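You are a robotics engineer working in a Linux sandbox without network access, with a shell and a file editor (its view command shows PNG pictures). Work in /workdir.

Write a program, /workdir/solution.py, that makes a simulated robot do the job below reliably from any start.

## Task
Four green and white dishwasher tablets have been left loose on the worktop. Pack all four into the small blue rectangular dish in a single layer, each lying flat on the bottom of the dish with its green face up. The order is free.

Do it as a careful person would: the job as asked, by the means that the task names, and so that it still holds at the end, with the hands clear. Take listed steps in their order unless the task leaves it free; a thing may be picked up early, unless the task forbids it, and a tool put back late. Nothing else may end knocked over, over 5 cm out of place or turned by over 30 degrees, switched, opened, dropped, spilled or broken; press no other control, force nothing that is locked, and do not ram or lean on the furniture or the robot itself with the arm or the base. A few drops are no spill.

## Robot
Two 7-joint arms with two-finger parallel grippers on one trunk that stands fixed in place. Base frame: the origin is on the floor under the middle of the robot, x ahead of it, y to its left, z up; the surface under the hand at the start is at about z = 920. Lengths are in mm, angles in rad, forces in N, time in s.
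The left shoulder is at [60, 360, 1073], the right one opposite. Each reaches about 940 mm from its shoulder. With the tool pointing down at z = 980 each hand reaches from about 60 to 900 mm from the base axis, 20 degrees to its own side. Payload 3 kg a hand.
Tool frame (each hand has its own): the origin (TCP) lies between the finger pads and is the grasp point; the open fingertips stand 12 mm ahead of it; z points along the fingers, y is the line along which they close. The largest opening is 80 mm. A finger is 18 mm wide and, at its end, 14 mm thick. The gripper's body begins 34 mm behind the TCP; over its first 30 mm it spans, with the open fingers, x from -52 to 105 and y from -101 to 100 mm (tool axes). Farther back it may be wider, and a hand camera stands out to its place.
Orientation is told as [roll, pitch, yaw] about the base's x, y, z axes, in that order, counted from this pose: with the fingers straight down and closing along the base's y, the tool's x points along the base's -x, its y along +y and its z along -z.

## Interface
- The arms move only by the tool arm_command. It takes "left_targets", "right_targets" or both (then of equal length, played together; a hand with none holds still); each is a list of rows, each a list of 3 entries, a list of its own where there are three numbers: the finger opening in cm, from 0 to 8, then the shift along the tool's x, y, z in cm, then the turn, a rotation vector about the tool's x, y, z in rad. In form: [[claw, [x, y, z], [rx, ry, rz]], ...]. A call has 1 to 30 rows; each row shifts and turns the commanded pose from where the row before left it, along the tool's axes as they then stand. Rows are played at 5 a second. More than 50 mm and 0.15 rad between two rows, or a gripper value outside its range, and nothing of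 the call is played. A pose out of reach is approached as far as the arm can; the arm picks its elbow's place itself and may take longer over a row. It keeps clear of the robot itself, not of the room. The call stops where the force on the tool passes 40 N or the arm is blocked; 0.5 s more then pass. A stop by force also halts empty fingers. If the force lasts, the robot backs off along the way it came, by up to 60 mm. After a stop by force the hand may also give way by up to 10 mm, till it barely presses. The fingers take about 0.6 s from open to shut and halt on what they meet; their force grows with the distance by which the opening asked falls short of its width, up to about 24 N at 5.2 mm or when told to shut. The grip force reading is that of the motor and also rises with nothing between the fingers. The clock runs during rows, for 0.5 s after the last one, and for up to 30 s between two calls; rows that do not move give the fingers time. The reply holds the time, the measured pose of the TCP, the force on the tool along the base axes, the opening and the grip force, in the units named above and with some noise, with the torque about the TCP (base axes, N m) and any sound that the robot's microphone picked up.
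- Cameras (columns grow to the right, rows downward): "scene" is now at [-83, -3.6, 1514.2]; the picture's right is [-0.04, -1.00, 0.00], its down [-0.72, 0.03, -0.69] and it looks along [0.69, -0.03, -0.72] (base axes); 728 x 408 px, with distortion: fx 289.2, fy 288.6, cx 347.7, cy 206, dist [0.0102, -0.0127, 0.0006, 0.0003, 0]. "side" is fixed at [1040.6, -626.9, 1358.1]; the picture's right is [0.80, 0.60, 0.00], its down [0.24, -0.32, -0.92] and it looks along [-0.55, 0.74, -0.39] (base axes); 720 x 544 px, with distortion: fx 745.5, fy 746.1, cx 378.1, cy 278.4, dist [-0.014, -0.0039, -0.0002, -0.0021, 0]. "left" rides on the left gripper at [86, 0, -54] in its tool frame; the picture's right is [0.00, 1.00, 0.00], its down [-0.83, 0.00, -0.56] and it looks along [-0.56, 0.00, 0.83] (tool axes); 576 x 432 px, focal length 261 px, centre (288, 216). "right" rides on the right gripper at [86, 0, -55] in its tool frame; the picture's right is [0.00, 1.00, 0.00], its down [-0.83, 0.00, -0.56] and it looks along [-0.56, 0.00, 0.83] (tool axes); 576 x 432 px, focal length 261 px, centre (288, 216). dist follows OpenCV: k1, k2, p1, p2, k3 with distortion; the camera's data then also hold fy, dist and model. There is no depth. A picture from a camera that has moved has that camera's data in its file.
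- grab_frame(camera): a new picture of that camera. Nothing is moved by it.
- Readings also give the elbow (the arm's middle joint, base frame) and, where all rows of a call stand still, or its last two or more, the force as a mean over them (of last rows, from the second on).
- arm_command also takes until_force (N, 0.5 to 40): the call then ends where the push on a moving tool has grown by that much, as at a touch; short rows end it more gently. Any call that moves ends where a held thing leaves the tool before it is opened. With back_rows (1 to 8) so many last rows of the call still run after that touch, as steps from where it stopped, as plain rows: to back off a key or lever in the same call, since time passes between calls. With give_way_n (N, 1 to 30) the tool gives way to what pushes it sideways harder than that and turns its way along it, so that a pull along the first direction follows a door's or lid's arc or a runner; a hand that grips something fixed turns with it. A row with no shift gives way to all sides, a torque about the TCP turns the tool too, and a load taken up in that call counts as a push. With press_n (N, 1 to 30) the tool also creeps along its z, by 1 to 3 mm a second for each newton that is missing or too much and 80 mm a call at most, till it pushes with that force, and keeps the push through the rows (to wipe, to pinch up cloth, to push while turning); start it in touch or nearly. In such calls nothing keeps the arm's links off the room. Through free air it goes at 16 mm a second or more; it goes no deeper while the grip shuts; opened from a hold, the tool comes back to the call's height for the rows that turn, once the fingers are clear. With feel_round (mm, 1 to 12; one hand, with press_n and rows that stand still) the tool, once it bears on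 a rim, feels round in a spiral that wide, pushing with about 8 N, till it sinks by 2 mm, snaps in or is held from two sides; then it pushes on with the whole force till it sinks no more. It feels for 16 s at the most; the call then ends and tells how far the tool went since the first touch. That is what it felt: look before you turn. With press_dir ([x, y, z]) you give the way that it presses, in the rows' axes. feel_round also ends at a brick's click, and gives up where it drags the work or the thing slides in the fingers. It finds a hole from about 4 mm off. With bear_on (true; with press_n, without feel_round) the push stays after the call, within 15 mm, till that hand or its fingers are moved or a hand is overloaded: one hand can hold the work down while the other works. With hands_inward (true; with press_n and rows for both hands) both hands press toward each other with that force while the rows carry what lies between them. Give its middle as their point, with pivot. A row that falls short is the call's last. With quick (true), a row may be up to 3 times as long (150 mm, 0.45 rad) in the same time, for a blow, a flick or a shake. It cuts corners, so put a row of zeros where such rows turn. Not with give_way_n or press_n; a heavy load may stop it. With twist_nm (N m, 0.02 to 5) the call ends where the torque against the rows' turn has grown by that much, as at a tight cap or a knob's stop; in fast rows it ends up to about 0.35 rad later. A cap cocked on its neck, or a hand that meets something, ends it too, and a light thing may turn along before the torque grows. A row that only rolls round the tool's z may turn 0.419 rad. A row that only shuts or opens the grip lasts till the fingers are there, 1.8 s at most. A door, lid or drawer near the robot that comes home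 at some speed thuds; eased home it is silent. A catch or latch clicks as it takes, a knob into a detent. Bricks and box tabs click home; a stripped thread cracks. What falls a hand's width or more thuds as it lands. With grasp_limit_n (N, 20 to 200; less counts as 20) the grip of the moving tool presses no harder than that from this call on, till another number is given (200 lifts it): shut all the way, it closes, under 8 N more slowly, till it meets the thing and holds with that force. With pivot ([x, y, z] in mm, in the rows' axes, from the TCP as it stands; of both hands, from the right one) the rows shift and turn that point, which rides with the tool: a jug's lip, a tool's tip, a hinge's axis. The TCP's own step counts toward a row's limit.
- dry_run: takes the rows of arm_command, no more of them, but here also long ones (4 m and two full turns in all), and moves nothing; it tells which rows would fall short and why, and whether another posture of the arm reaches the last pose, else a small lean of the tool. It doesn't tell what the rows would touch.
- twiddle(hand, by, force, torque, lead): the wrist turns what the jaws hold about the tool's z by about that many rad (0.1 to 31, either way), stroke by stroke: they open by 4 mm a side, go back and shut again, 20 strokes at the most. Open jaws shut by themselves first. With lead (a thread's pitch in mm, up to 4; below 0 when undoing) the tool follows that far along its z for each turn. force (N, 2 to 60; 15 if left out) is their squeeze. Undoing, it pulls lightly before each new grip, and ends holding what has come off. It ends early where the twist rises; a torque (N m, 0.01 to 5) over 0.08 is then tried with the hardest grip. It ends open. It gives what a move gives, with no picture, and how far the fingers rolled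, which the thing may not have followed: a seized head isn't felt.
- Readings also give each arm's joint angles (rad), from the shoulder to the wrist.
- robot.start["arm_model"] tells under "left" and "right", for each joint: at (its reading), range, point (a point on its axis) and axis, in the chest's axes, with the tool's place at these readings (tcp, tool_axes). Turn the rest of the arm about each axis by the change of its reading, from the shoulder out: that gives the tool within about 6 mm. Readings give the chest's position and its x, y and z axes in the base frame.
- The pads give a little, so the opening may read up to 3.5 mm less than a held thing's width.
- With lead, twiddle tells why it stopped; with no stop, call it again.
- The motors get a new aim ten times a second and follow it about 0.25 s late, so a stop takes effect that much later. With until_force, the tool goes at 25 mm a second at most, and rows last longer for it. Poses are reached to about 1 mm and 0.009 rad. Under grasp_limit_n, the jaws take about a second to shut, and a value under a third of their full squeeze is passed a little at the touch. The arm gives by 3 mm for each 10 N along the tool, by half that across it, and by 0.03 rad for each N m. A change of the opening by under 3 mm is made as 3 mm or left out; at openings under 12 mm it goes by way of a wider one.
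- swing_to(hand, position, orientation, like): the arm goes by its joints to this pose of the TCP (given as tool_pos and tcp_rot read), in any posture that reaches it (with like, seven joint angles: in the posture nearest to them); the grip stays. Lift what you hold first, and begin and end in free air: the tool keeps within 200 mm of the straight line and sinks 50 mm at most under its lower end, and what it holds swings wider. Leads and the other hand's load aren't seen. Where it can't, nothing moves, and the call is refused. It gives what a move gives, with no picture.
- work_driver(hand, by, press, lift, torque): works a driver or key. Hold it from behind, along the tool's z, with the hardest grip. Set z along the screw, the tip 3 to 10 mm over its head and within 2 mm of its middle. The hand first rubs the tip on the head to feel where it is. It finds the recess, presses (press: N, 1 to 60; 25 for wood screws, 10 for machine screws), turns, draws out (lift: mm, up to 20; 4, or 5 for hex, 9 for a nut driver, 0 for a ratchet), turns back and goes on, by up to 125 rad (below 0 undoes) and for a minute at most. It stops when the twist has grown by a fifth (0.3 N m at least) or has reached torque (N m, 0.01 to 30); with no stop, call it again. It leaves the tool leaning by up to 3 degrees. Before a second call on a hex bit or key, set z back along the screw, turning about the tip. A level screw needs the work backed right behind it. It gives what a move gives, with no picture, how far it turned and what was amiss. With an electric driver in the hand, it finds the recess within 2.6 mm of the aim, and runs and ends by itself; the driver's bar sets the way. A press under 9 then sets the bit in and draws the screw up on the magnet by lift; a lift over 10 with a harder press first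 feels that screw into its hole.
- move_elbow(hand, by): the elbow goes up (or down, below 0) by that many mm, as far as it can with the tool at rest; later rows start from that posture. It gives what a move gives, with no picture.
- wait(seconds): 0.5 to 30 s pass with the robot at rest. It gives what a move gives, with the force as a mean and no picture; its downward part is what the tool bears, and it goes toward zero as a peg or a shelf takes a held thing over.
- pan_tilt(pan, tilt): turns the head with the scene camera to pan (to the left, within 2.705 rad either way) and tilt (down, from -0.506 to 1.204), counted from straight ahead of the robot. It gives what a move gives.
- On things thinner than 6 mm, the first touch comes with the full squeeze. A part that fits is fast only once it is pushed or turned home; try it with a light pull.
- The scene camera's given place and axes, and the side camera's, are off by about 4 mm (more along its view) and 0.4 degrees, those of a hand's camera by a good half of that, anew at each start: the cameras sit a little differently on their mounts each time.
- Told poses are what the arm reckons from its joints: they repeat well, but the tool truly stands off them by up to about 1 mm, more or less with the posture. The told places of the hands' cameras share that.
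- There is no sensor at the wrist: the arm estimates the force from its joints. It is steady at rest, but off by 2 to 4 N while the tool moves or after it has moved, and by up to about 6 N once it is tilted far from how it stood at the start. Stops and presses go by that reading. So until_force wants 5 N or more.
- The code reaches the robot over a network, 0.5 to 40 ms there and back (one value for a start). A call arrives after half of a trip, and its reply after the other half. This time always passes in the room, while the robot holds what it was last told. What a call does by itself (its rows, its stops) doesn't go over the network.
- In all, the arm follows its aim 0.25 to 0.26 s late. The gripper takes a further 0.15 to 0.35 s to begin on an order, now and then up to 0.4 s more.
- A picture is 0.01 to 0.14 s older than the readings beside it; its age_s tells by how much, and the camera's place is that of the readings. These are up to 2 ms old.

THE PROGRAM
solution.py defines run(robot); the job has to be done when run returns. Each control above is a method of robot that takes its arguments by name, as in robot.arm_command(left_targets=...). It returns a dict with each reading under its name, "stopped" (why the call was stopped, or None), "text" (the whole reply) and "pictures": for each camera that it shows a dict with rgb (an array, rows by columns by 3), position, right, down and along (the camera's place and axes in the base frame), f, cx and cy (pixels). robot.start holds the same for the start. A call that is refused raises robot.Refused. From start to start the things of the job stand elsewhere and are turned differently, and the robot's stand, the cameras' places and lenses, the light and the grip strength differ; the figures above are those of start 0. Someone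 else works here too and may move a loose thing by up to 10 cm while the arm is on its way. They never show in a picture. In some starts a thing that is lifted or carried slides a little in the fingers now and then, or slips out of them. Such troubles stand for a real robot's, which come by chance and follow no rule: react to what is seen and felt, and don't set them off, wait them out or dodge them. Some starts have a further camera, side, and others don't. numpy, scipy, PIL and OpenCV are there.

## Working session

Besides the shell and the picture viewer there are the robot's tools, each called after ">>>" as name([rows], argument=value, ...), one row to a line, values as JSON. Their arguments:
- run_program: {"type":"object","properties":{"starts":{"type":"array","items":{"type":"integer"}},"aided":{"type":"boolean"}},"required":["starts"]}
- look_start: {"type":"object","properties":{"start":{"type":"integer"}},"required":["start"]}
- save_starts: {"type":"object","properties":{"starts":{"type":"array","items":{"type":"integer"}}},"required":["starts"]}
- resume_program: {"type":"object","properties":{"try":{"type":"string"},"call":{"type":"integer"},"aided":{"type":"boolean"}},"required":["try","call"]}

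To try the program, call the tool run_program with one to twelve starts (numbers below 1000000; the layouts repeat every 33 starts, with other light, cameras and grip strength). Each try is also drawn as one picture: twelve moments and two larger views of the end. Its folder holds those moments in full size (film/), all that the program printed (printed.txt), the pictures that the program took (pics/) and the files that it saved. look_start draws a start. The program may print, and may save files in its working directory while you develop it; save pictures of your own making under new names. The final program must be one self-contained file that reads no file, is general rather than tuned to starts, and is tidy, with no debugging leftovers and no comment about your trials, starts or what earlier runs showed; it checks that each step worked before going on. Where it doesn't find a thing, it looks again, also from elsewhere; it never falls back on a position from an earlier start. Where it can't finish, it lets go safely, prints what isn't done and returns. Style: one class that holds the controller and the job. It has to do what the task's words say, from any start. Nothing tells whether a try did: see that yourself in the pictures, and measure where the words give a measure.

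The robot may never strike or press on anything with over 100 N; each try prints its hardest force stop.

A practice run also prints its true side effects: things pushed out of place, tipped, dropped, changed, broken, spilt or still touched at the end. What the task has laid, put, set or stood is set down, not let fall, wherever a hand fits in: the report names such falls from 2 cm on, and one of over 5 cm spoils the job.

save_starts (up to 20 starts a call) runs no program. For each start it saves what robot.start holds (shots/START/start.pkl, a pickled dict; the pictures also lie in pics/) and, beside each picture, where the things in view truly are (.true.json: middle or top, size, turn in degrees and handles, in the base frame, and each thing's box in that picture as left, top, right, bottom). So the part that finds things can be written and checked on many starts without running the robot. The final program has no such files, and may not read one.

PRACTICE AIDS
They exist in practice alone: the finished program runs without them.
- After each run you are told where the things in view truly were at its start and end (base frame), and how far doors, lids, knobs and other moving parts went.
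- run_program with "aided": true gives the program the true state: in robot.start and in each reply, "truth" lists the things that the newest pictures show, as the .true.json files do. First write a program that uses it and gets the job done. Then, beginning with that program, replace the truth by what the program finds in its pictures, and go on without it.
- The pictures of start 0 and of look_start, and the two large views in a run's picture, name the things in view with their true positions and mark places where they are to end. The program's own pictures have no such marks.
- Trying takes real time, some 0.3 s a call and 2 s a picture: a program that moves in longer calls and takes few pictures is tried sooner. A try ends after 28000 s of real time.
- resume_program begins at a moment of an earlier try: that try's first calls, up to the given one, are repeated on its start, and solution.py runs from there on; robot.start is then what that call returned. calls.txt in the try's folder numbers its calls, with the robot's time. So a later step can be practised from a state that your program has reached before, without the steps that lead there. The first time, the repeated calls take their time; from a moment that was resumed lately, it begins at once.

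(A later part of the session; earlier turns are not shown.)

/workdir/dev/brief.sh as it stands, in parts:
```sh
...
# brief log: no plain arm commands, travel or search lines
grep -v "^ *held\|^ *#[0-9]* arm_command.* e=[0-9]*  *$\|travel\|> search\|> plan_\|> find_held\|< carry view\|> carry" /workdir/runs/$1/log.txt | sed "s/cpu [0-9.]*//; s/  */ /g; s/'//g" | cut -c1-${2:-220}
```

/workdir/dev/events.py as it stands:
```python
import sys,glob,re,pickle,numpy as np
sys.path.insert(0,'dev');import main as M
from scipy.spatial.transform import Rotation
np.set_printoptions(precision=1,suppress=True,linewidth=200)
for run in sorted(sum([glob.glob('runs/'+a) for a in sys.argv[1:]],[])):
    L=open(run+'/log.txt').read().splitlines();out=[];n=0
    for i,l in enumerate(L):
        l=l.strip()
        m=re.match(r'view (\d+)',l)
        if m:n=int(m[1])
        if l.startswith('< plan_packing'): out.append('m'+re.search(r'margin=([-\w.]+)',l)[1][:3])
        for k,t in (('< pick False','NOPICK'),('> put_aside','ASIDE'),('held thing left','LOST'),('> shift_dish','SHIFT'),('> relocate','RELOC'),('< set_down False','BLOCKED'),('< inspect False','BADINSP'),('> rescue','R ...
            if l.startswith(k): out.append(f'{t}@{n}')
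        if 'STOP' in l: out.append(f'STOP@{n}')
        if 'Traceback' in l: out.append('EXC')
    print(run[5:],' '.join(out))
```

>>> run_program(starts=[101,103,109,110,111,112,113,114,115,116,117,118], aided=true)

```text
start 101: the program ran to its end; ended at 138 s after 81 calls; force stops 0; side effects: none; picture: runs/010_start101/film.png
truly, at the start (base frame, mm): dishwasher tablet middle [520.0, 100.0, 927.0], turned -90.0 degrees; tablet dish top [632.0, -40.0, 924.0], turned -42.0 degrees; dishwasher tablet middle [497.0, 30.0, 927.0], turned -69.0 degrees; dishwasher tablet middle [472.0, -69.0, 927.0], turned -153.0 degrees; dishwasher tablet middle [448.0, -119.0, 927.0], turned -1.0 degrees; dish brush middle [700.0, -280.0, 940.0], turned -88.0 degrees; coffee tin lid middle [755.0, 105.0, 988.0], turned -90.0 degrees; spoon middle [698.0, 260.0, 929.0], turned -97.0 degrees; tablet dish middle [632.0, -40.0, 934.0], turned -42.0 degrees; left hot plate heat dial middle [793.0, -140.0, 963.0], turned to 210.0 degrees (shut 210.0, open 0.0); ground coffee tin middle [755.0, 105.0, 955.0], turned -90.0 degrees; right hot plate heat dial middle [793.0, -370.0, 963.0], turned to 210.0 degrees (shut 210.0, open 0.0); teaspoon middle [765.0, 275.0, 927.0], turned -76.0 degrees; kettle switch middle [843.0, 107.0, 958.0], turned to 0.0 degrees (shut 0.0, open 14.0); mug middle [748.0, 425.0, 967.0], turned 155.0 degrees; kettle lid middle [941.0, 159.0, 1135.0], turned to -0.0 degrees (shut 0.0, open 82.0)
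truly, at the end (base frame, mm): dishwasher tablet middle [620.0, -54.0, 931.0], turned -42.0 degrees; tablet dish top [632.0, -40.0, 924.0], turned -42.0 degrees; dishwasher tablet middle [662.0, -66.0, 931.0], turned -132.0 degrees; dishwasher tablet middle [602.0, -11.0, 931.0], turned 47.0 degrees; dishwasher tablet middle [643.0, -27.0, 931.0], turned -42.0 degrees; dish brush middle [700.0, -280.0, 940.0], turned -88.0 degrees; spoon middle [698.0, 260.0, 929.0], turned -97.0 degrees; mug middle [748.0, 425.0, 967.0], turned 155.0 degrees; right hot plate heat dial middle [793.0, -370.0, 963.0], turned to 210.0 degrees (shut 210.0, open 0.0); teaspoon middle [765.0, 275.0, 927.0], turned -76.0 degrees
truly, parts that move: left hot plate heat dial turns from 210 (shut) to 0 (open) degrees: 210 at the start, 210 to 210 on the way, 210 at the end; right hot plate heat dial turns from 210 (shut) to 0 (open) degrees: 210 at the start, 210 to 210 on the way, 210 at the end; kettle switch turns from 0 (shut) to 14 (open) degrees: 0 at the start, 0 to 0 on the way, 0 at the end; kettle lid turns from 0 (shut) to 82 (open) degrees: -0 at the start, -0 to -0 on the way, -0 at the end; store cupboard drawer slides from 0 (shut) to 585 (open) mm: 0 at the start, 0 to 0 on the way, 0 at the end; top drawer slides from 0 (shut) to 585 (open) mm: 0 at the start, 0 to 0 on the way, 0 at the end
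All four tablets lie flat in the dish, green face up.

start 103: the program ran to its end; ended at 188 s after 101 calls; force stops 0; side effects: none; picture: runs/010_start103/film.png
truly, at the start (base frame, mm): dishwasher tablet middle [555.0, 146.0, 927.0], turned -15.0 degrees; tablet dish top [715.0, 20.0, 924.0], turned -90.0 degrees; dishwasher tablet middle [587.0, 34.0, 927.0], turned 54.0 degrees; dishwasher tablet middle [584.0, -25.0, 927.0], turned 80.0 degrees; dishwasher tablet middle [424.0, -135.0, 927.0], turned 61.0 degrees; spoon middle [698.0, 310.0, 929.0], turned -97.0 degrees; coffee tin lid middle [755.0, 155.0, 988.0], turned -90.0 degrees; ground coffee tin middle [755.0, 155.0, 955.0], turned -90.0 degrees; dish brush middle [700.0, -230.0, 940.0], turned -88.0 degrees; teaspoon middle [765.0, 325.0, 927.0], turned -76.0 degrees; right hot plate heat dial middle [793.0, -320.0, 963.0], turned to 210.0 degrees (shut 210.0, open 0.0); mug middle [748.0, 475.0, 967.0], turned 155.0 degrees; tablet dish middle [715.0, 20.0, 934.0], turned -90.0 degrees; kettle switch middle [843.0, 157.0, 958.0], turned to 0.0 degrees (shut 0.0, open 14.0); kitchen scale tare button middle [849.0, 380.0, 939.0], slid to -0.0 (shut 0.0, open 2.0); left hot plate heat dial middle [793.0, -90.0, 963.0], turned to 210.0 degrees (shut 210.0, open 0.0)
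truly, at the end (base frame, mm): dishwasher tablet middle [677.0, -15.0, 931.0], turned 0.0 degrees; tablet dish top [678.0, 26.0, 924.0], turned -91.0 degrees; dishwasher tablet middle [658.0, 27.0, 931.0], turned 89.0 degrees; dishwasher tablet middle [678.0, 65.0, 931.0], turned 177.0 degrees; dishwasher tablet middle [693.0, 25.0, 931.0], turned 90.0 degrees; spoon middle [698.0, 310.0, 929.0], turned -97.0 degrees; dish brush middle [700.0, -230.0, 940.0], turned -88.0 degrees; mug middle [748.0, 475.0, 967.0], turned 155.0 degrees; tumbler middle [705.0, 595.0, 966.0], turned -90.0 degrees; teaspoon middle [765.0, 325.0, 927.0], turned -76.0 degrees; right hot plate heat dial middle [793.0, -320.0, 963.0], turned to 210.0 degrees (shut 210.0, open 0.0)
truly, parts that move: right hot plate heat dial turns from 210 (shut) to 0 (open) degrees: 210 at the start, 210 to 210 on the way, 210 at the end; kettle switch turns from 0 (shut) to 14 (open) degrees: 0 at the start, 0 to 0 on the way, 0 at the end; kitchen scale tare button slides from 0 (shut) to 2 (open) mm: -0 at the start, -0 to -0 on the way, -0 at the end; left hot plate heat dial turns from 210 (shut) to 0 (open) degrees: 210 at the start, 210 to 210 on the way, 210 at the end; kettle lid turns from 0 (shut) to 82 (open) degrees: -0 at the start, -0 to -0 on the way, -0 at the end; store cupboard drawer slides from 0 (shut) to 585 (open) mm: 0 at the start, 0 to 0 on the way, 0 at the end; top drawer slides from 0 (shut) to 585 (open) mm: 0 at the start, 0 to 0 on the way, 0 at the end
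All four tablets lie flat in the dish, green face up.

start 109: the program ran to its end; ended at 163 s after 88 calls; force stops 0; side effects: none; picture: runs/010_start109/film.png
truly, at the start (base frame, mm): dishwasher tablet middle [638.0, 180.0, 927.0], turned -53.0 degrees; tablet dish top [684.0, 26.0, 924.0], turned 26.0 degrees; dishwasher tablet middle [547.0, 16.0, 927.0], turned -106.0 degrees; dishwasher tablet middle [557.0, -36.0, 927.0], turned -19.0 degrees; dishwasher tablet middle [466.0, -113.0, 927.0], turned 31.0 degrees; dish brush middle [750.0, -230.0, 940.0], turned -88.0 degrees; spoon middle [748.0, 310.0, 929.0], turned -97.0 degrees; coffee tin lid middle [805.0, 155.0, 988.0], turned -90.0 degrees; right hot plate heat dial middle [843.0, -320.0, 963.0], turned to 210.0 degrees (shut 210.0, open 0.0); tablet dish middle [684.0, 26.0, 934.0], turned 26.0 degrees; ground coffee tin middle [805.0, 155.0, 955.0], turned -90.0 degrees; left hot plate heat dial middle [843.0, -90.0, 963.0], turned to 210.0 degrees (shut 210.0, open 0.0); teaspoon middle [815.0, 325.0, 927.0], turned -76.0 degrees
truly, at the end (base frame, mm): dishwasher tablet middle [677.0, 42.0, 931.0], turned -154.0 degrees; tablet dish top [684.0, 26.0, 924.0], turned 26.0 degrees; dishwasher tablet middle [647.0, 10.0, 931.0], turned -64.0 degrees; dishwasher tablet middle [719.0, 41.0, 931.0], turned -64.0 degrees; dishwasher tablet middle [692.0, 11.0, 931.0], turned 26.0 degrees; spoon middle [748.0, 310.0, 929.0], turned -97.0 degrees; dish brush middle [750.0, -230.0, 940.0], turned -88.0 degrees; tumbler middle [755.0, 595.0, 966.0], turned -90.0 degrees; mug middle [798.0, 475.0, 967.0], turned 155.0 degrees
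truly, parts that move: right hot plate heat dial turns from 210 (shut) to 0 (open) degrees: 210 at the start, 210 to 210 on the way, 210 at the end; left hot plate heat dial turns from 210 (shut) to 0 (open) degrees: 210 at the start, 210 to 210 on the way, 210 at the end; kettle switch turns from 0 (shut) to 14 (open) degrees: 0 at the start, 0 to 0 on the way, 0 at the end; store cupboard drawer slides from 0 (shut) to 585 (open) mm: 0 at the start, 0 to 0 on the way, 0 at the end; kettle lid turns from 0 (shut) to 82 (open) degrees: -0 at the start, -0 to -0 on the way, -0 at the end; top drawer slides from 0 (shut) to 585 (open) mm: 0 at the start, 0 to 0 on the way, 0 at the end; kitchen scale tare button slides from 0 (shut) to 2 (open) mm: -0 at the start, -0 to -0 on the way, -0 at the end
All four tablets lie flat in the dish, green face up.

start 110: the program ran to its end; ended at 243 s after 135 calls; force stops 0; side effects: tablet dish was pushed out of place; picture: runs/010_start110/film.png
truly, at the start (base frame, mm): dishwasher tablet middle [628.0, 229.0, 927.0], turned -65.0 degrees; tablet dish top [727.0, 64.0, 924.0], turned 159.0 degrees; dishwasher tablet middle [588.0, 21.0, 927.0], turned 58.0 degrees; dishwasher tablet middle [665.0, -65.0, 927.0], turned 51.0 degrees; dishwasher tablet middle [507.0, -171.0, 927.0], turned -124.0 degrees; coffee tin lid middle [805.0, 205.0, 988.0], turned -90.0 degrees; tablet dish middle [727.0, 64.0, 934.0], turned 159.0 degrees; dish brush middle [750.0, -180.0, 940.0], turned -88.0 degrees; spoon middle [748.0, 360.0, 929.0], turned -97.0 degrees; ground coffee tin middle [805.0, 205.0, 955.0], turned -90.0 degrees; teaspoon middle [815.0, 375.0, 927.0], turned -76.0 degrees; right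 hot plate heat dial middle [843.0, -270.0, 963.0], turned to 210.0 degrees (shut 210.0, open 0.0); left hot plate heat dial middle [843.0, -40.0, 963.0], turned to 210.0 degrees (shut 210.0, open 0.0); kettle switch middle [893.0, 207.0, 958.0], turned to 0.0 degrees (shut 0.0, open 14.0)
truly, at the end (base frame, mm): dishwasher tablet middle [542.0, -38.0, 931.0], turned 31.0 degrees; tablet dish top [532.0, -20.0, 924.0], turned -150.0 degrees; dishwasher tablet middle [520.0, -6.0, 931.0], turned 119.0 degrees; dishwasher tablet middle [497.0, -42.0, 931.0], turned 121.0 degrees; dishwasher tablet middle [565.0, -1.0, 931.0], turned -59.0 degrees; spoon middle [748.0, 360.0, 929.0], turned -97.0 degrees; dish brush middle [750.0, -180.0, 940.0], turned -88.0 degrees; tablet dish middle [532.0, -20.0, 934.0], turned -150.0 degrees
truly, parts that move: right hot plate heat dial turns from 210 (shut) to 0 (open) degrees: 210 at the start, 210 to 210 on the way, 210 at the end; left hot plate heat dial turns from 210 (shut) to 0 (open) degrees: 210 at the start, 210 to 210 on the way, 210 at the end; kettle switch turns from 0 (shut) to 14 (open) degrees: 0 at the start, 0 to 0 on the way, 0 at the end; kettle lid turns from 0 (shut) to 82 (open) degrees: -0 at the start, -0 to -0 on the way, -0 at the end; store cupboard drawer slides from 0 (shut) to 585 (open) mm: 0 at the start, 0 to 0 on the way, 0 at the end; top drawer slides from 0 (shut) to 585 (open) mm: 0 at the start, 0 to 0 on the way, 0 at the end; kitchen scale tare button slides from 0 (shut) to 2 (open) mm: -0 at the start, -0 to -0 on the way, -0 at the end
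All four tablets lie flat in the dish, green face up.

start 111: the program ran to its end; ended at 153 s after 81 calls; force stops 0; side effects: none; picture: runs/010_start111/film.png
truly, at the start (base frame, mm): dishwasher tablet middle [590.0, 153.0, 927.0], turned 5.0 degrees; tablet dish top [683.0, -38.0, 924.0], turned -105.0 degrees; dishwasher tablet middle [643.0, 74.0, 927.0], turned 75.0 degrees; dishwasher tablet middle [595.0, -128.0, 927.0], turned -93.0 degrees; dishwasher tablet middle [474.0, -162.0, 927.0], turned -116.0 degrees; coffee tin lid middle [755.0, 105.0, 988.0], turned -90.0 degrees; spoon middle [698.0, 260.0, 929.0], turned -97.0 degrees; dish brush middle [700.0, -280.0, 940.0], turned -88.0 degrees; kettle lid middle [941.0, 159.0, 1135.0], turned to -0.0 degrees (shut 0.0, open 82.0); ground coffee tin middle [755.0, 105.0, 955.0], turned -90.0 degrees; teaspoon middle [765.0, 275.0, 927.0], turned -76.0 degrees; mug middle [748.0, 425.0, 967.0], turned 155.0 degrees; kettle switch middle [843.0, 107.0, 958.0], turned to 0.0 degrees (shut 0.0, open 14.0); kitchen scale tare button middle [849.0, 330.0, 939.0], slid to -0.0 (shut 0.0, open 2.0); tablet dish middle [683.0, -38.0, 934.0], turned -105.0 degrees; kettle middle [940.0, 131.0, 1034.0], turned -90.0 degrees
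truly, at the end (base frame, mm): dishwasher tablet middle [665.0, -38.0, 931.0], turned -18.0 degrees; tablet dish top [683.0, -38.0, 924.0], turned -105.0 degrees; dishwasher tablet middle [671.0, -79.0, 931.0], turned -15.0 degrees; dishwasher tablet middle [689.0, -3.0, 931.0], turned -95.0 degrees; dishwasher tablet middle [703.0, -47.0, 931.0], turned -105.0 degrees; dish brush middle [700.0, -280.0, 940.0], turned -88.0 degrees; spoon middle [698.0, 260.0, 929.0], turned -97.0 degrees; mug middle [748.0, 425.0, 967.0], turned 155.0 degrees; right hot plate heat dial middle [793.0, -370.0, 963.0], turned to 210.0 degrees (shut 210.0, open 0.0); teaspoon middle [765.0, 275.0, 927.0], turned -76.0 degrees
truly, parts that move: kettle lid turns from 0 (shut) to 82 (open) degrees: -0 at the start, -0 to -0 on the way, -0 at the end; kettle switch turns from 0 (shut) to 14 (open) degrees: 0 at the start, 0 to 0 on the way, 0 at the end; kitchen scale tare button slides from 0 (shut) to 2 (open) mm: -0 at the start, -0 to -0 on the way, -0 at the end; right hot plate heat dial turns from 210 (shut) to 0 (open) degrees: 210 at the start, 210 to 210 on the way, 210 at the end; left hot plate heat dial turns from 210 (shut) to 0 (open) degrees: 210 at the start, 210 to 210 on the way, 210 at the end; store cupboard drawer slides from 0 (shut) to 585 (open) mm: 0 at the start, 0 to 0 on the way, 0 at the end; top drawer slides from 0 (shut) to 585 (open) mm: 0 at the start, 0 to 0 on the way, 0 at the end
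All four tablets lie flat in the dish, green face up.

start 112: the program ran to its end; ended at 232 s after 119 calls; force stops 0; side effects: none; picture: runs/010_start112/film.png
truly, at the start (base frame, mm): dishwasher tablet middle [635.0, 222.0, 927.0], turned 115.0 degrees; tablet dish top [770.0, 61.0, 924.0], turned -109.0 degrees; dishwasher tablet middle [646.0, 21.0, 927.0], turned -84.0 degrees; dishwasher tablet middle [640.0, -56.0, 927.0], turned 23.0 degrees; dishwasher tablet middle [485.0, -98.0, 927.0], turned 68.0 degrees; spoon middle [748.0, 360.0, 929.0], turned -97.0 degrees; dish brush middle [750.0, -180.0, 940.0], turned -88.0 degrees; coffee tin lid middle [805.0, 205.0, 988.0], turned -90.0 degrees; ground coffee tin middle [805.0, 205.0, 955.0], turned -90.0 degrees; tablet dish middle [770.0, 61.0, 934.0], turned -109.0 degrees; teaspoon middle [815.0, 375.0, 927.0], turned -76.0 degrees; right hot plate heat dial middle [843.0, -270.0, 963.0], turned to 210.0 degrees (shut 210.0, open 0.0); left hot plate heat dial middle [843.0, -40.0, 963.0], turned to 210.0 degrees (shut 210.0, open 0.0); kettle switch middle [893.0, 207.0, 958.0], turned to 0.0 degrees (shut 0.0, open 14.0); mug middle [798.0, 525.0, 967.0], turned 155.0 degrees
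truly, at the end (base frame, mm): dishwasher tablet middle [745.0, 58.0, 931.0], turned 161.0 degrees; tablet dish top [732.0, 68.0, 924.0], turned -109.0 degrees; dishwasher tablet middle [709.0, 69.0, 931.0], turned -109.0 degrees; dishwasher tablet middle [718.0, 29.0, 931.0], turned -18.0 degrees; dishwasher tablet middle [742.0, 109.0, 931.0], turned -109.0 degrees; spoon middle [748.0, 360.0, 929.0], turned -97.0 degrees; dish brush middle [750.0, -180.0, 940.0], turned -88.0 degrees
truly, parts that move: right hot plate heat dial turns from 210 (shut) to 0 (open) degrees: 210 at the start, 210 to 210 on the way, 210 at the end; left hot plate heat dial turns from 210 (shut) to 0 (open) degrees: 210 at the start, 210 to 210 on the way, 210 at the end; kettle switch turns from 0 (shut) to 14 (open) degrees: 0 at the start, 0 to 0 on the way, 0 at the end; kettle lid turns from 0 (shut) to 82 (open) degrees: -0 at the start, -0 to -0 on the way, -0 at the end; store cupboard drawer slides from 0 (shut) to 585 (open) mm: 0 at the start, 0 to 0 on the way, 0 at the end; top drawer slides from 0 (shut) to 585 (open) mm: 0 at the start, 0 to 0 on the way, 0 at the end
All four tablets lie flat in the dish, green face up.

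start 113: the program ran to its end; ended at 190 s after 101 calls; force stops 0; side effects: none; picture: runs/010_start113/film.png
truly, at the start (base frame, mm): dishwasher tablet middle [545.0, 113.0, 927.0], turned 139.0 degrees; tablet dish top [715.0, -30.0, 924.0], turned -90.0 degrees; dishwasher tablet middle [597.0, 47.0, 927.0], turned -70.0 degrees; dishwasher tablet middle [522.0, -78.0, 927.0], turned -87.0 degrees; dishwasher tablet middle [508.0, -246.0, 927.0], turned 150.0 degrees; coffee tin lid middle [755.0, 105.0, 988.0], turned -90.0 degrees; spoon middle [698.0, 260.0, 929.0], turned -97.0 degrees; teaspoon middle [765.0, 275.0, 927.0], turned -76.0 degrees; ground coffee tin middle [755.0, 105.0, 955.0], turned -90.0 degrees; kettle lid middle [941.0, 159.0, 1135.0], turned to -0.0 degrees (shut 0.0, open 82.0); mug middle [748.0, 425.0, 967.0], turned 155.0 degrees; kettle switch middle [843.0, 107.0, 958.0], turned to 0.0 degrees (shut 0.0, open 14.0); kitchen scale tare button middle [849.0, 330.0, 939.0], slid to -0.0 (shut 0.0, open 2.0); dish brush middle [700.0, -280.0, 940.0], turned -88.0 degrees; kettle middle [940.0, 131.0, 1034.0], turned -90.0 degrees; left hot plate heat dial middle [793.0, -140.0, 963.0], turned to 210.0 degrees (shut 210.0, open 0.0)
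truly, at the end (base frame, mm): dishwasher tablet middle [715.0, 9.0, 931.0], turned -170.0 degrees; tablet dish top [715.0, -30.0, 924.0], turned -90.0 degrees; dishwasher tablet middle [715.0, -21.0, 931.0], turned 10.0 degrees; dishwasher tablet middle [736.0, -55.0, 931.0], turned 180.0 degrees; dishwasher tablet middle [695.0, -56.0, 931.0], turned 180.0 degrees; dish brush middle [700.0, -280.0, 940.0], turned -88.0 degrees; tumbler middle [705.0, 545.0, 966.0], turned -90.0 degrees; spoon middle [698.0, 260.0, 929.0], turned -97.0 degrees; mug middle [748.0, 425.0, 967.0], turned 155.0 degrees; right hot plate heat dial middle [793.0, -370.0, 963.0], turned to 210.0 degrees (shut 210.0, open 0.0); teaspoon middle [765.0, 275.0, 927.0], turned -76.0 degrees
truly, parts that move: kettle lid turns from 0 (shut) to 82 (open) degrees: -0 at the start, -0 to -0 on the way, -0 at the end; kettle switch turns from 0 (shut) to 14 (open) degrees: 0 at the start, 0 to 0 on the way, 0 at the end; kitchen scale tare button slides from 0 (shut) to 2 (open) mm: -0 at the start, -0 to -0 on the way, -0 at the end; left hot plate heat dial turns from 210 (shut) to 0 (open) degrees: 210 at the start, 210 to 210 on the way, 210 at the end; right hot plate heat dial turns from 210 (shut) to 0 (open) degrees: 210 at the start, 210 to 210 on the way, 210 at the end; store cupboard drawer slides from 0 (shut) to 585 (open) mm: 0 at the start, 0 to 0 on the way, 0 at the end; top drawer slides from 0 (shut) to 585 (open) mm: 0 at the start, 0 to 0 on the way, 0 at the end
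All four tablets lie flat in the dish, green face up.

start 114: the program ran to its end; ended at 116 s after 64 calls; force stops 0; side effects: none; picture: runs/010_start114/film.png
truly, at the start (base frame, mm): dishwasher tablet middle [677.0, 279.0, 927.0], turned 17.0 degrees; tablet dish top [724.0, 66.0, 924.0], turned 62.0 degrees; dishwasher tablet middle [602.0, 107.0, 927.0], turned 9.0 degrees; dishwasher tablet middle [609.0, 18.0, 927.0], turned -36.0 degrees; dishwasher tablet middle [531.0, -79.0, 927.0], turned 114.0 degrees; dish brush middle [750.0, -180.0, 940.0], turned -88.0 degrees; right hot plate heat dial middle [843.0, -270.0, 963.0], turned to 210.0 degrees (shut 210.0, open 0.0); left hot plate heat dial middle [843.0, -40.0, 963.0], turned to 210.0 degrees (shut 210.0, open 0.0); spoon middle [748.0, 360.0, 929.0], turned -97.0 degrees; coffee tin lid middle [805.0, 205.0, 988.0], turned -90.0 degrees; tablet dish middle [724.0, 66.0, 934.0], turned 62.0 degrees; ground coffee tin middle [805.0, 205.0, 955.0], turned -90.0 degrees; teaspoon middle [815.0, 375.0, 927.0], turned -76.0 degrees; hot plate middle [985.0, -155.0, 962.0], turned -90.0 degrees; kettle switch middle [893.0, 207.0, 958.0], turned to 0.0 degrees (shut 0.0, open 14.0)
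truly, at the end (base frame, mm): dishwasher tablet middle [733.0, 50.0, 931.0], turned -28.0 degrees; tablet dish top [724.0, 66.0, 924.0], turned 62.0 degrees; dishwasher tablet middle [702.0, 71.0, 931.0], turned 62.0 degrees; dishwasher tablet middle [703.0, 28.0, 931.0], turned -28.0 degrees; dishwasher tablet middle [531.0, -79.0, 927.0], turned 114.0 degrees; spoon middle [748.0, 360.0, 929.0], turned -97.0 degrees; dish brush middle [750.0, -180.0, 940.0], turned -88.0 degrees
truly, parts that move: right hot plate heat dial turns from 210 (shut) to 0 (open) degrees: 210 at the start, 210 to 210 on the way, 210 at the end; left hot plate heat dial turns from 210 (shut) to 0 (open) degrees: 210 at the start, 210 to 210 on the way, 210 at the end; kettle switch turns from 0 (shut) to 14 (open) degrees: 0 at the start, 0 to 0 on the way, 0 at the end; store cupboard drawer slides from 0 (shut) to 585 (open) mm: 0 at the start, 0 to 0 on the way, 0 at the end; kettle lid turns from 0 (shut) to 82 (open) degrees: -0 at the start, -0 to -0 on the way, -0 at the end; top drawer slides from 0 (shut) to 585 (open) mm: 0 at the start, 0 to 0 on the way, 0 at the end; kitchen scale tare button slides from 0 (shut) to 2 (open) mm: -0 at the start, -0 to -0 on the way, -0 at the end
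Not done: only 3 of 4 tablets were seen lying flat in the dish.

start 115: the program ran to its end; ended at 145 s after 80 calls; force stops 0; side effects: none; picture: runs/010_start115/film.png
truly, at the start (base frame, mm): dishwasher tablet middle [655.0, 107.0, 927.0], turned 22.0 degrees; tablet dish top [682.0, -39.0, 924.0], turned -21.0 degrees; dishwasher tablet middle [564.0, -37.0, 927.0], turned 70.0 degrees; dishwasher tablet middle [633.0, -148.0, 927.0], turned 156.0 degrees; dishwasher tablet middle [536.0, -224.0, 927.0], turned -98.0 degrees; dish brush middle [750.0, -280.0, 940.0], turned -88.0 degrees; spoon middle [748.0, 260.0, 929.0], turned -97.0 degrees; coffee tin lid middle [805.0, 105.0, 988.0], turned -90.0 degrees; teaspoon middle [815.0, 275.0, 927.0], turned -76.0 degrees; ground coffee tin middle [805.0, 105.0, 955.0], turned -90.0 degrees; mug middle [798.0, 425.0, 967.0], turned 155.0 degrees; right hot plate heat dial middle [843.0, -370.0, 963.0], turned to 210.0 degrees (shut 210.0, open 0.0); kettle lid middle [991.0, 159.0, 1135.0], turned to -0.0 degrees (shut 0.0, open 82.0); kitchen scale tare button middle [899.0, 330.0, 939.0], slid to -0.0 (shut 0.0, open 2.0); kettle switch middle [893.0, 107.0, 958.0], turned to 0.0 degrees (shut 0.0, open 14.0); tablet dish middle [682.0, -39.0, 934.0], turned -21.0 degrees
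truly, at the end (base frame, mm): dishwasher tablet middle [646.0, -25.0, 931.0], turned 69.0 degrees; tablet dish top [682.0, -39.0, 924.0], turned -21.0 degrees; dishwasher tablet middle [691.0, -21.0, 931.0], turned -21.0 degrees; dishwasher tablet middle [722.0, -55.0, 931.0], turned 68.0 degrees; dishwasher tablet middle [678.0, -58.0, 931.0], turned -20.0 degrees; dish brush middle [750.0, -280.0, 940.0], turned -88.0 degrees; tumbler middle [755.0, 545.0, 966.0], turned -90.0 degrees; spoon middle [748.0, 260.0, 929.0], turned -97.0 degrees; mug middle [798.0, 425.0, 967.0], turned 155.0 degrees
truly, parts that move: right hot plate heat dial turns from 210 (shut) to 0 (open) degrees: 210 at the start, 210 to 210 on the way, 210 at the end; kettle lid turns from 0 (shut) to 82 (open) degrees: -0 at the start, -0 to -0 on the way, -0 at the end; kitchen scale tare button slides from 0 (shut) to 2 (open) mm: -0 at the start, -0 to -0 on the way, -0 at the end; kettle switch turns from 0 (shut) to 14 (open) degrees: 0 at the start, 0 to 0 on the way, 0 at the end; left hot plate heat dial turns from 210 (shut) to 0 (open) degrees: 210 at the start, 210 to 210 on the way, 210 at the end; store cupboard drawer slides from 0 (shut) to 585 (open) mm: 0 at the start, 0 to 0 on the way, 0 at the end; top drawer slides from 0 (shut) to 585 (open) mm: 0 at the start, 0 to 0 on the way, 0 at the end
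All four tablets lie flat in the dish, green face up.

start 116: the program ran to its end; ended at 140 s after 73 calls; force stops 0; side effects: none; picture: runs/010_start116/film.png
truly, at the start (base frame, mm): dishwasher tablet middle [468.0, 99.0, 927.0], turned 56.0 degrees; tablet dish top [701.0, 4.0, 924.0], turned -109.0 degrees; dishwasher tablet middle [593.0, 36.0, 927.0], turned 163.0 degrees; dishwasher tablet middle [586.0, -156.0, 927.0], turned -157.0 degrees; dishwasher tablet middle [546.0, -248.0, 927.0], turned 30.0 degrees; coffee tin lid middle [805.0, 155.0, 988.0], turned -90.0 degrees; spoon middle [748.0, 310.0, 929.0], turned -97.0 degrees; ground coffee tin middle [805.0, 155.0, 955.0], turned -90.0 degrees; tablet dish middle [701.0, 4.0, 934.0], turned -109.0 degrees; dish brush middle [750.0, -230.0, 940.0], turned -88.0 degrees; teaspoon middle [815.0, 325.0, 927.0], turned -76.0 degrees; kettle switch middle [893.0, 157.0, 958.0], turned to 0.0 degrees (shut 0.0, open 14.0); right hot plate heat dial middle [843.0, -320.0, 963.0], turned to 210.0 degrees (shut 210.0, open 0.0); mug middle [798.0, 475.0, 967.0], turned 155.0 degrees; kettle middle [990.0, 181.0, 1034.0], turned -90.0 degrees; left hot plate heat dial middle [843.0, -90.0, 963.0], turned to 210.0 degrees (shut 210.0, open 0.0)
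truly, at the end (base frame, mm): dishwasher tablet middle [468.0, 99.0, 927.0], turned 56.0 degrees; tablet dish top [701.0, 4.0, 924.0], turned -109.0 degrees; dishwasher tablet middle [688.0, -36.0, 931.0], turned 161.0 degrees; dishwasher tablet middle [715.0, -3.0, 931.0], turned -110.0 degrees; dishwasher tablet middle [683.0, 8.0, 931.0], turned 71.0 degrees; spoon middle [748.0, 310.0, 929.0], turned -97.0 degrees; dish brush middle [750.0, -230.0, 940.0], turned -88.0 degrees; mug middle [798.0, 475.0, 967.0], turned 155.0 degrees
truly, parts that move: kettle switch turns from 0 (shut) to 14 (open) degrees: 0 at the start, 0 to 0 on the way, 0 at the end; right hot plate heat dial turns from 210 (shut) to 0 (open) degrees: 210 at the start, 210 to 210 on the way, 210 at the end; left hot plate heat dial turns from 210 (shut) to 0 (open) degrees: 210 at the start, 210 to 210 on the way, 210 at the end; store cupboard drawer slides from 0 (shut) to 585 (open) mm: 0 at the start, 0 to 0 on the way, 0 at the end; top drawer slides from 0 (shut) to 585 (open) mm: 0 at the start, 0 to 0 on the way, 0 at the end
Not done: only 3 of 4 tablets were seen lying flat in the dish.

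start 117: the program ran to its end; ended at 222 s after 112 calls; force stops 1, the hardest at 40 N; side effects: none; picture: runs/010_start117/film.png
truly, at the start (base frame, mm): dishwasher tablet middle [498.0, 169.0, 927.0], turned -157.0 degrees; tablet dish top [715.0, 20.0, 924.0], turned -90.0 degrees; dishwasher tablet middle [617.0, 105.0, 927.0], turned -20.0 degrees; dishwasher tablet middle [612.0, -92.0, 927.0], turned 122.0 degrees; dishwasher tablet middle [534.0, -196.0, 927.0], turned -140.0 degrees; dish brush middle [700.0, -230.0, 940.0], turned -88.0 degrees; right hot plate heat dial middle [793.0, -320.0, 963.0], turned to 210.0 degrees (shut 210.0, open 0.0); coffee tin lid middle [755.0, 155.0, 988.0], turned -90.0 degrees; spoon middle [698.0, 310.0, 929.0], turned -97.0 degrees; ground coffee tin middle [755.0, 155.0, 955.0], turned -90.0 degrees; left hot plate heat dial middle [793.0, -90.0, 963.0], turned to 210.0 degrees (shut 210.0, open 0.0); teaspoon middle [765.0, 325.0, 927.0], turned -76.0 degrees; tablet dish middle [715.0, 20.0, 934.0], turned -90.0 degrees; kettle switch middle [843.0, 157.0, 958.0], turned to 0.0 degrees (shut 0.0, open 14.0); hot plate middle [935.0, -205.0, 962.0], turned -90.0 degrees; mug middle [748.0, 475.0, 967.0], turned 155.0 degrees
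truly, at the end (base frame, mm): dishwasher tablet middle [734.0, -4.0, 931.0], turned 180.0 degrees; tablet dish top [714.0, 20.0, 924.0], turned -90.0 degrees; dishwasher tablet middle [694.0, -6.0, 931.0], turned 1.0 degrees; dishwasher tablet middle [713.0, 30.0, 931.0], turned 9.0 degrees; dishwasher tablet middle [713.0, 59.0, 931.0], turned -169.0 degrees; spoon middle [698.0, 310.0, 929.0], turned -97.0 degrees; dish brush middle [700.0, -230.0, 940.0], turned -88.0 degrees; mug middle [748.0, 475.0, 967.0], turned 155.0 degrees; tumbler middle [705.0, 595.0, 966.0], turned -90.0 degrees; teaspoon middle [765.0, 325.0, 927.0], turned -76.0 degrees; right hot plate heat dial middle [793.0, -320.0, 963.0], turned to 210.0 degrees (shut 210.0, open 0.0); coffee tin lid middle [755.0, 155.0, 988.0], turned -90.0 degrees
truly, parts that move: right hot plate heat dial turns from 210 (shut) to 0 (open) degrees: 210 at the start, 210 to 210 on the way, 210 at the end; left hot plate heat dial turns from 210 (shut) to 0 (open) degrees: 210 at the start, 210 to 210 on the way, 210 at the end; kettle switch turns from 0 (shut) to 14 (open) degrees: 0 at the start, 0 to 0 on the way, 0 at the end; kettle lid turns from 0 (shut) to 82 (open) degrees: -0 at the start, -0 to -0 on the way, -0 at the end; store cupboard drawer slides from 0 (shut) to 585 (open) mm: 0 at the start, 0 to 0 on the way, 0 at the end; kitchen scale tare button slides from 0 (shut) to 2 (open) mm: -0 at the start, -0 to -0 on the way, -0 at the end; top drawer slides from 0 (shut) to 585 (open) mm: 0 at the start, 0 to 0 on the way, 0 at the end
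All four tablets lie flat in the dish, green face up.

start 118: the program ran to its end; ended at 174 s after 98 calls; force stops 0; side effects: none; picture: runs/010_start118/film.png
truly, at the start (base frame, mm): dishwasher tablet middle [541.0, 60.0, 927.0], turned -164.0 degrees; tablet dish top [765.0, -30.0, 924.0], turned -90.0 degrees; dishwasher tablet middle [623.0, -24.0, 927.0], turned 28.0 degrees; dishwasher tablet middle [650.0, -107.0, 927.0], turned -24.0 degrees; dishwasher tablet middle [521.0, -139.0, 927.0], turned 13.0 degrees; coffee tin lid middle [805.0, 105.0, 988.0], turned -90.0 degrees; spoon middle [748.0, 260.0, 929.0], turned -97.0 degrees; dish brush middle [750.0, -280.0, 940.0], turned -88.0 degrees; ground coffee tin middle [805.0, 105.0, 955.0], turned -90.0 degrees; teaspoon middle [815.0, 275.0, 927.0], turned -76.0 degrees; kettle lid middle [991.0, 159.0, 1135.0], turned to -0.0 degrees (shut 0.0, open 82.0); right hot plate heat dial middle [843.0, -370.0, 963.0], turned to 210.0 degrees (shut 210.0, open 0.0); mug middle [798.0, 425.0, 967.0], turned 155.0 degrees; kettle switch middle [893.0, 107.0, 958.0], turned to 0.0 degrees (shut 0.0, open 14.0); kitchen scale tare button middle [899.0, 330.0, 939.0], slid to -0.0 (shut 0.0, open 2.0); tablet dish middle [765.0, -30.0, 934.0], turned -90.0 degrees
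truly, at the end (base frame, mm): dishwasher tablet middle [747.0, -28.0, 931.0], turned -171.0 degrees; tablet dish top [760.0, -33.0, 924.0], turned -90.0 degrees; dishwasher tablet middle [783.0, -26.0, 931.0], turned -80.0 degrees; dishwasher tablet middle [759.0, 9.0, 931.0], turned 9.0 degrees; dishwasher tablet middle [760.0, -65.0, 931.0], turned -60.0 degrees; dish brush middle [750.0, -280.0, 940.0], turned -88.0 degrees; tumbler middle [755.0, 545.0, 966.0], turned -90.0 degrees; spoon middle [748.0, 260.0, 929.0], turned -97.0 degrees; mug middle [798.0, 425.0, 967.0], turned 155.0 degrees
truly, parts that move: kettle lid turns from 0 (shut) to 82 (open) degrees: -0 at the start, -0 to -0 on the way, -0 at the end; right hot plate heat dial turns from 210 (shut) to 0 (open) degrees: 210 at the start, 210 to 210 on the way, 210 at the end; kettle switch turns from 0 (shut) to 14 (open) degrees: 0 at the start, 0 to 0 on the way, 0 at the end; kitchen scale tare button slides from 0 (shut) to 2 (open) mm: -0 at the start, -0 to -0 on the way, -0 at the end; left hot plate heat dial turns from 210 (shut) to 0 (open) degrees: 210 at the start, 210 to 210 on the way, 210 at the end; top drawer slides from 0 (shut) to 585 (open) mm: 0 at the start, 0 to 0 on the way, 0 at the end; store cupboard drawer slides from 0 (shut) to 585 (open) mm: 0 at the start, 0 to 0 on the way, 0 at the end
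All four tablets lie flat in the dish, green face up.
```

```bash
cd /workdir; python3 dev/events.py '010*'; grep -v "^ *held" runs/010_start110/log.txt | sed "s/cpu [0-9.]*//; s/  */ /g; s/'//g" | cut -c1-230 | sed -n 38,100p
```

```text
010_start101 survey@0 m6.0 m6.0 m6.0 m6.0
010_start103 survey@0 m3.3 SHIFT@8 m5.8 m6.0 NOPICK@16 m6.0 m6.0 m6.0
010_start109 survey@0 m6.0 m6.0 m6.0 NOPICK@17 m6.0 m6.0
010_start110 survey@0 m5.8 m5.8 m5.8 STOP@18 ASIDE@18 STOP@19 STOP@21 STOP@22 STOP@22 survey@24 m6.0 STOP@34 m6.0
010_start111 survey@0 m5.8 m5.8 STOP@14 m5.8 m5.8
010_start112 survey@0 m1.8 RELOC@8 ASIDE@9 m1.8 SHIFT@13 m5.8 m5.5 m5.4 NOPICK@25 m5.4 m6.5
010_start113 survey@0 m4.5 NOPICK@9 m3.3 RELOC@11 ASIDE@12 STOP@13 m4.5 m4.5 STOP@22 m4.5 m4.8
010_start114 survey@0 m5.8 m5.5 m4.9 m7.2 RELOC@20
010_start115 survey@0 m5.8 m5.8 m5.8 m6.0
010_start116 survey@0 m6.0 STOP@10 m6.0 m5.8 RELOC@16 NOPICK@17 m5.8 m6.0 RELOC@23
010_start117 survey@0 m4.5 NOPICK@9 m4.5 m4.3 m4.5 m4.5 RELOC@23 DRAG@23 STOP@23 exam@25 STOP@26 m4.5 NOPICK@29 m4.5
010_start118 survey@0 m3.8 m3.8 m3.9 NOPICK@17 m3.9 STOP@20 m3.9 m4.8
 view 8 left dish ([727.55 63.65 2.78], err[ 0.6 -0.3 0.1]) [([666.6 -66.05 0.93], 920.0, err[ 1.6 -1. 2. ])] known 4 0 
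 < inspect True 
 > plan_packing t=36.5 
 < plan_packing {cost=0.11, margin=5.80, slots=[[ 4. 22. 0. 35. 7.5 0.01] [ 8. -16. 0. 25. 8.5 0.02] [ 42. 0. 1.57 35. 5.8 0.03] [-38. 2. 1.57 25. 6.5 0.03]]} 
 > plan_transfer t=36.5 [[ 4. 22. 0. 35. 7.5 0.01]] 
 < plan_transfer [{hand=left, pose=[627.72 228.52 934.5 0.46 0. ], span=35.00, opening=49.00, cost=0.01}, [715.97 44.52 938.5 1.21 0. ]] 
 > pick t=36.5 [{hand=left, pose=[627.72 228.52 934.5 0.46 0. ], span=35.00, opening=49.00, cost=0.01}] 
 > travel t=36.5 [left, [627.72 228.52 979.5 0.46 0. ]] {opening: np.float64(49.0)}
 #19 arm_command l n=30 t=44.4 p=[627.6 228.5 980. ] r=[-0. 0. 0.46] F=[-0.9 1.2 -0.6] w=49.0 e=1366 
 < travel True 
 view 9 left dish None [([629.88 228.72 2.02], 920.0, err[ 1.9 -0.3 0.5])] known 4 0 
 > seize t=44.4 
 #21 arm_command l n=2 t=45.6 p=[629.6 229.4 978.9] r=[-0. 0. 0.45] F=[ 0. 0.2 -0.8] w=49.0 e=1365 
 #22 arm_command l n=10 t=48.1 p=[629.7 228.9 934.8] r=[-0. 0. 0.45] F=[-0.2 0.2 -0.3] w=49.0 e=1354 
 #23 arm_command l n=1 t=49.9 p=[629.7 228.9 934.6] r=[-0. 0. 0.45] F=[-0.2 0.3 -0.3] w=34.2 e=1354 
 < seize True 
 < pick True 
 > carry t=49.9 [[715.73 44.51 938.86 1.21 0. ]] 
 > travel t=49.9 [left, [715.73 44.51 972.86 1.21 0. ]] 
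 #24 arm_command l n=13 t=53.0 p=[714.8 43.6 972.2] r=[-0. 0. 1.2] F=[-0.2 -1. -0.9] w=34.2 e=1274 
 < travel True 
 view 10 left dish ([729.09 65.39 2.79], err[2.1 1.4 0.8]) [] known 3 0 
 < carry view 
 > set_down t=53.0 [[717.48 46.12 938.86 1.22 0. ]] 
 #26 arm_command l n=2 t=54.1 p=[716.7 46.2 972.8] r=[-0. 0. 1.22] F=[ 0.9 -1.4 0.4] w=34.2 e=1273 
 #27 arm_command l n=8 t=56.2 p=[717.3 46.4 938.6] r=[-0. 0. 1.22] F=[0.5 1.3 0. ] w=34.2 e=1263 
 #28 arm_command l n=1 t=57.3 p=[717.2 46.3 938.5] r=[-0. 0. 1.22] F=[ 0.4 1.2 -0.2] w=39.4 e=1263 
 #29 arm_command l n=4 t=58.6 p=[717.4 46.4 984.3] r=[-0. 0. 1.22] F=[-0.8 0.6 -1.4] w=39.4 e=1275 
 > inspect t=58.6 [] 
 > travel t=58.6 [left, [ 723.41 -3.16 1060.17 -2.58 -0.42]] {opening: 80.0}
 #30 arm_command l n=30 t=65.3 p=[ 678.7 36.3 1060. ] r=[-0.01 0.42 -2.58] F=[ 1.9 -1.5 0.3] w=80.0 e=1330 
 #31 arm_command l n=4 t=66.6 p=[ 723.2 -3.2 1058.7] r=[-0. 0.42 -2.58] F=[-0.4 -0.2 0. ] w=80.0 e=1282 
 < travel True 
 view 11 left dish ([726.69 64.25 2.78], err[-0.3 0.3 0.2]) [([665.42 -64.49 0.9 ], 920.0, err[0.4 0.5 0.7]), ([716.34 45.51 2.78], 924.0, err[-0.7 0.5 0.4])] known 3 0 
 > travel t=66.6 [left, [ 664.85 89.96 1060.17 -2.58 -0.42]] {opening: 80.0}
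 #33 arm_command l n=4 t=68.4 p=[ 664.9 90.2 1060.2] r=[ 0. 0.42 -2.58] F=[ 1.3 -2. 0. ] w=80.0 e=1354 
 < travel True 
 view 12 left dish ([727.36 63.65 2.78], err[ 0.4 -0.3 0.2]) [([588.73 20.41 1.02], 920.0, err[ 0.7 -0.6 0.6]), ([716.9 44.74 2.78], 924.0, err[-0.1 -0.3 0.3])] known 3 0 
 < inspect True 
 > plan_packing t=68.4 
 < plan_packing {cost=0.11, margin=5.80, slots=[[ 8. -18. 0. 25. 6.5 0.03] [-38. 2. 1.57 25. 6.05 0.05] [ 42. 0. 1.57 35. 5.8 0.03]]} 
 > plan_transfer t=68.4 [[ 8. -18. 0. 25. 6.5 0.03]] 
 < plan_transfer [{hand=left, pose=[588.73 20.41 934.5 1.02 0. ], span=25.00, opening=39.00, cost=0.01}, [726.29 83.32 938.5 1.21 0. ]] 
 > pick t=68.4 [{hand=left, pose=[588.73 20.41 934.5 1.02 0. ], span=25.00, opening=39.00, cost=0.01}] 
 > travel t=68.4 [left, [588.73 20.41 979.5 1.02 0. ]] {opening: np.float64(39.0)}
 #35 arm_command l n=29 t=75.6 p=[588.9 19.9 980. ] r=[0. 0. 1.02] F=[-0.6 -0.1 -0.1] w=39.0 e=1345 
 < travel True 
 view 13 left dish None [([589.63 21.42 1.01], 920.0, err[ 1.6 0.4 -0.1]), ([667.63 -64.83 0.9 ], 920.0, err[2.6 0.2 0.6])] known 3 1 
 > seize t=75.6 
 #37 arm_command l n=2 t=76.9 p=[588.8 21.1 980. ] r=[0. 0. 1.01] F=[-0.2 -1.3 -0.1] w=39.0 e=1345 
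 #38 arm_command l n=10 t=79.4 p=[590. 21.2 935. ] r=[0. 0. 1.01] F=[-0.6 0.1 0.3] w=39.0 e=1332 
 #39 arm_command l n=1 t=80.6 p=[590.1 21.2 934.7] r=[ 0. -0. 1.01] F=[0.3 0.5 1.8] w=24.3 e=1332 
 < seize True 
 < pick True 
 > carry t=80.6 [[726.76 83.23 939. 1.21 0. ]] 
 > travel t=80.6 [left, [726.76 83.23 973. 1.21 0. ]] 
 #40 arm_command l n=11 t=83.3 p=[726.5 82.7 972.4] r=[ 0. -0. 1.2] F=[-1.5 -1.2 0.1] w=24.3 e=1278 
 < travel True 
 view 14 left dish ([728.54 64.34 2.78], err[1.5 0.3 0.3]) [([718.12 45.69 2.78], 924.0, err[1.1 0.7 0.4])] known 2 1 
 < carry view 
 > set_down t=83.3 [[727.89 83.91 939. 1.21 0. ]] 
 #42 arm_command l n=2 t=84.5 p=[727.7 83.6 972.8] r=[ 0. -0. 1.21] F=[-0.4 -0.5 0.9] w=24.3 e=1278 
 #43 arm_command l n=8 t=86.6 p=[728. 83.9 938.5] r=[ 0. -0. 1.21] F=[-1.5 -0.6 -0.7] w=24.3 e=1268 
```

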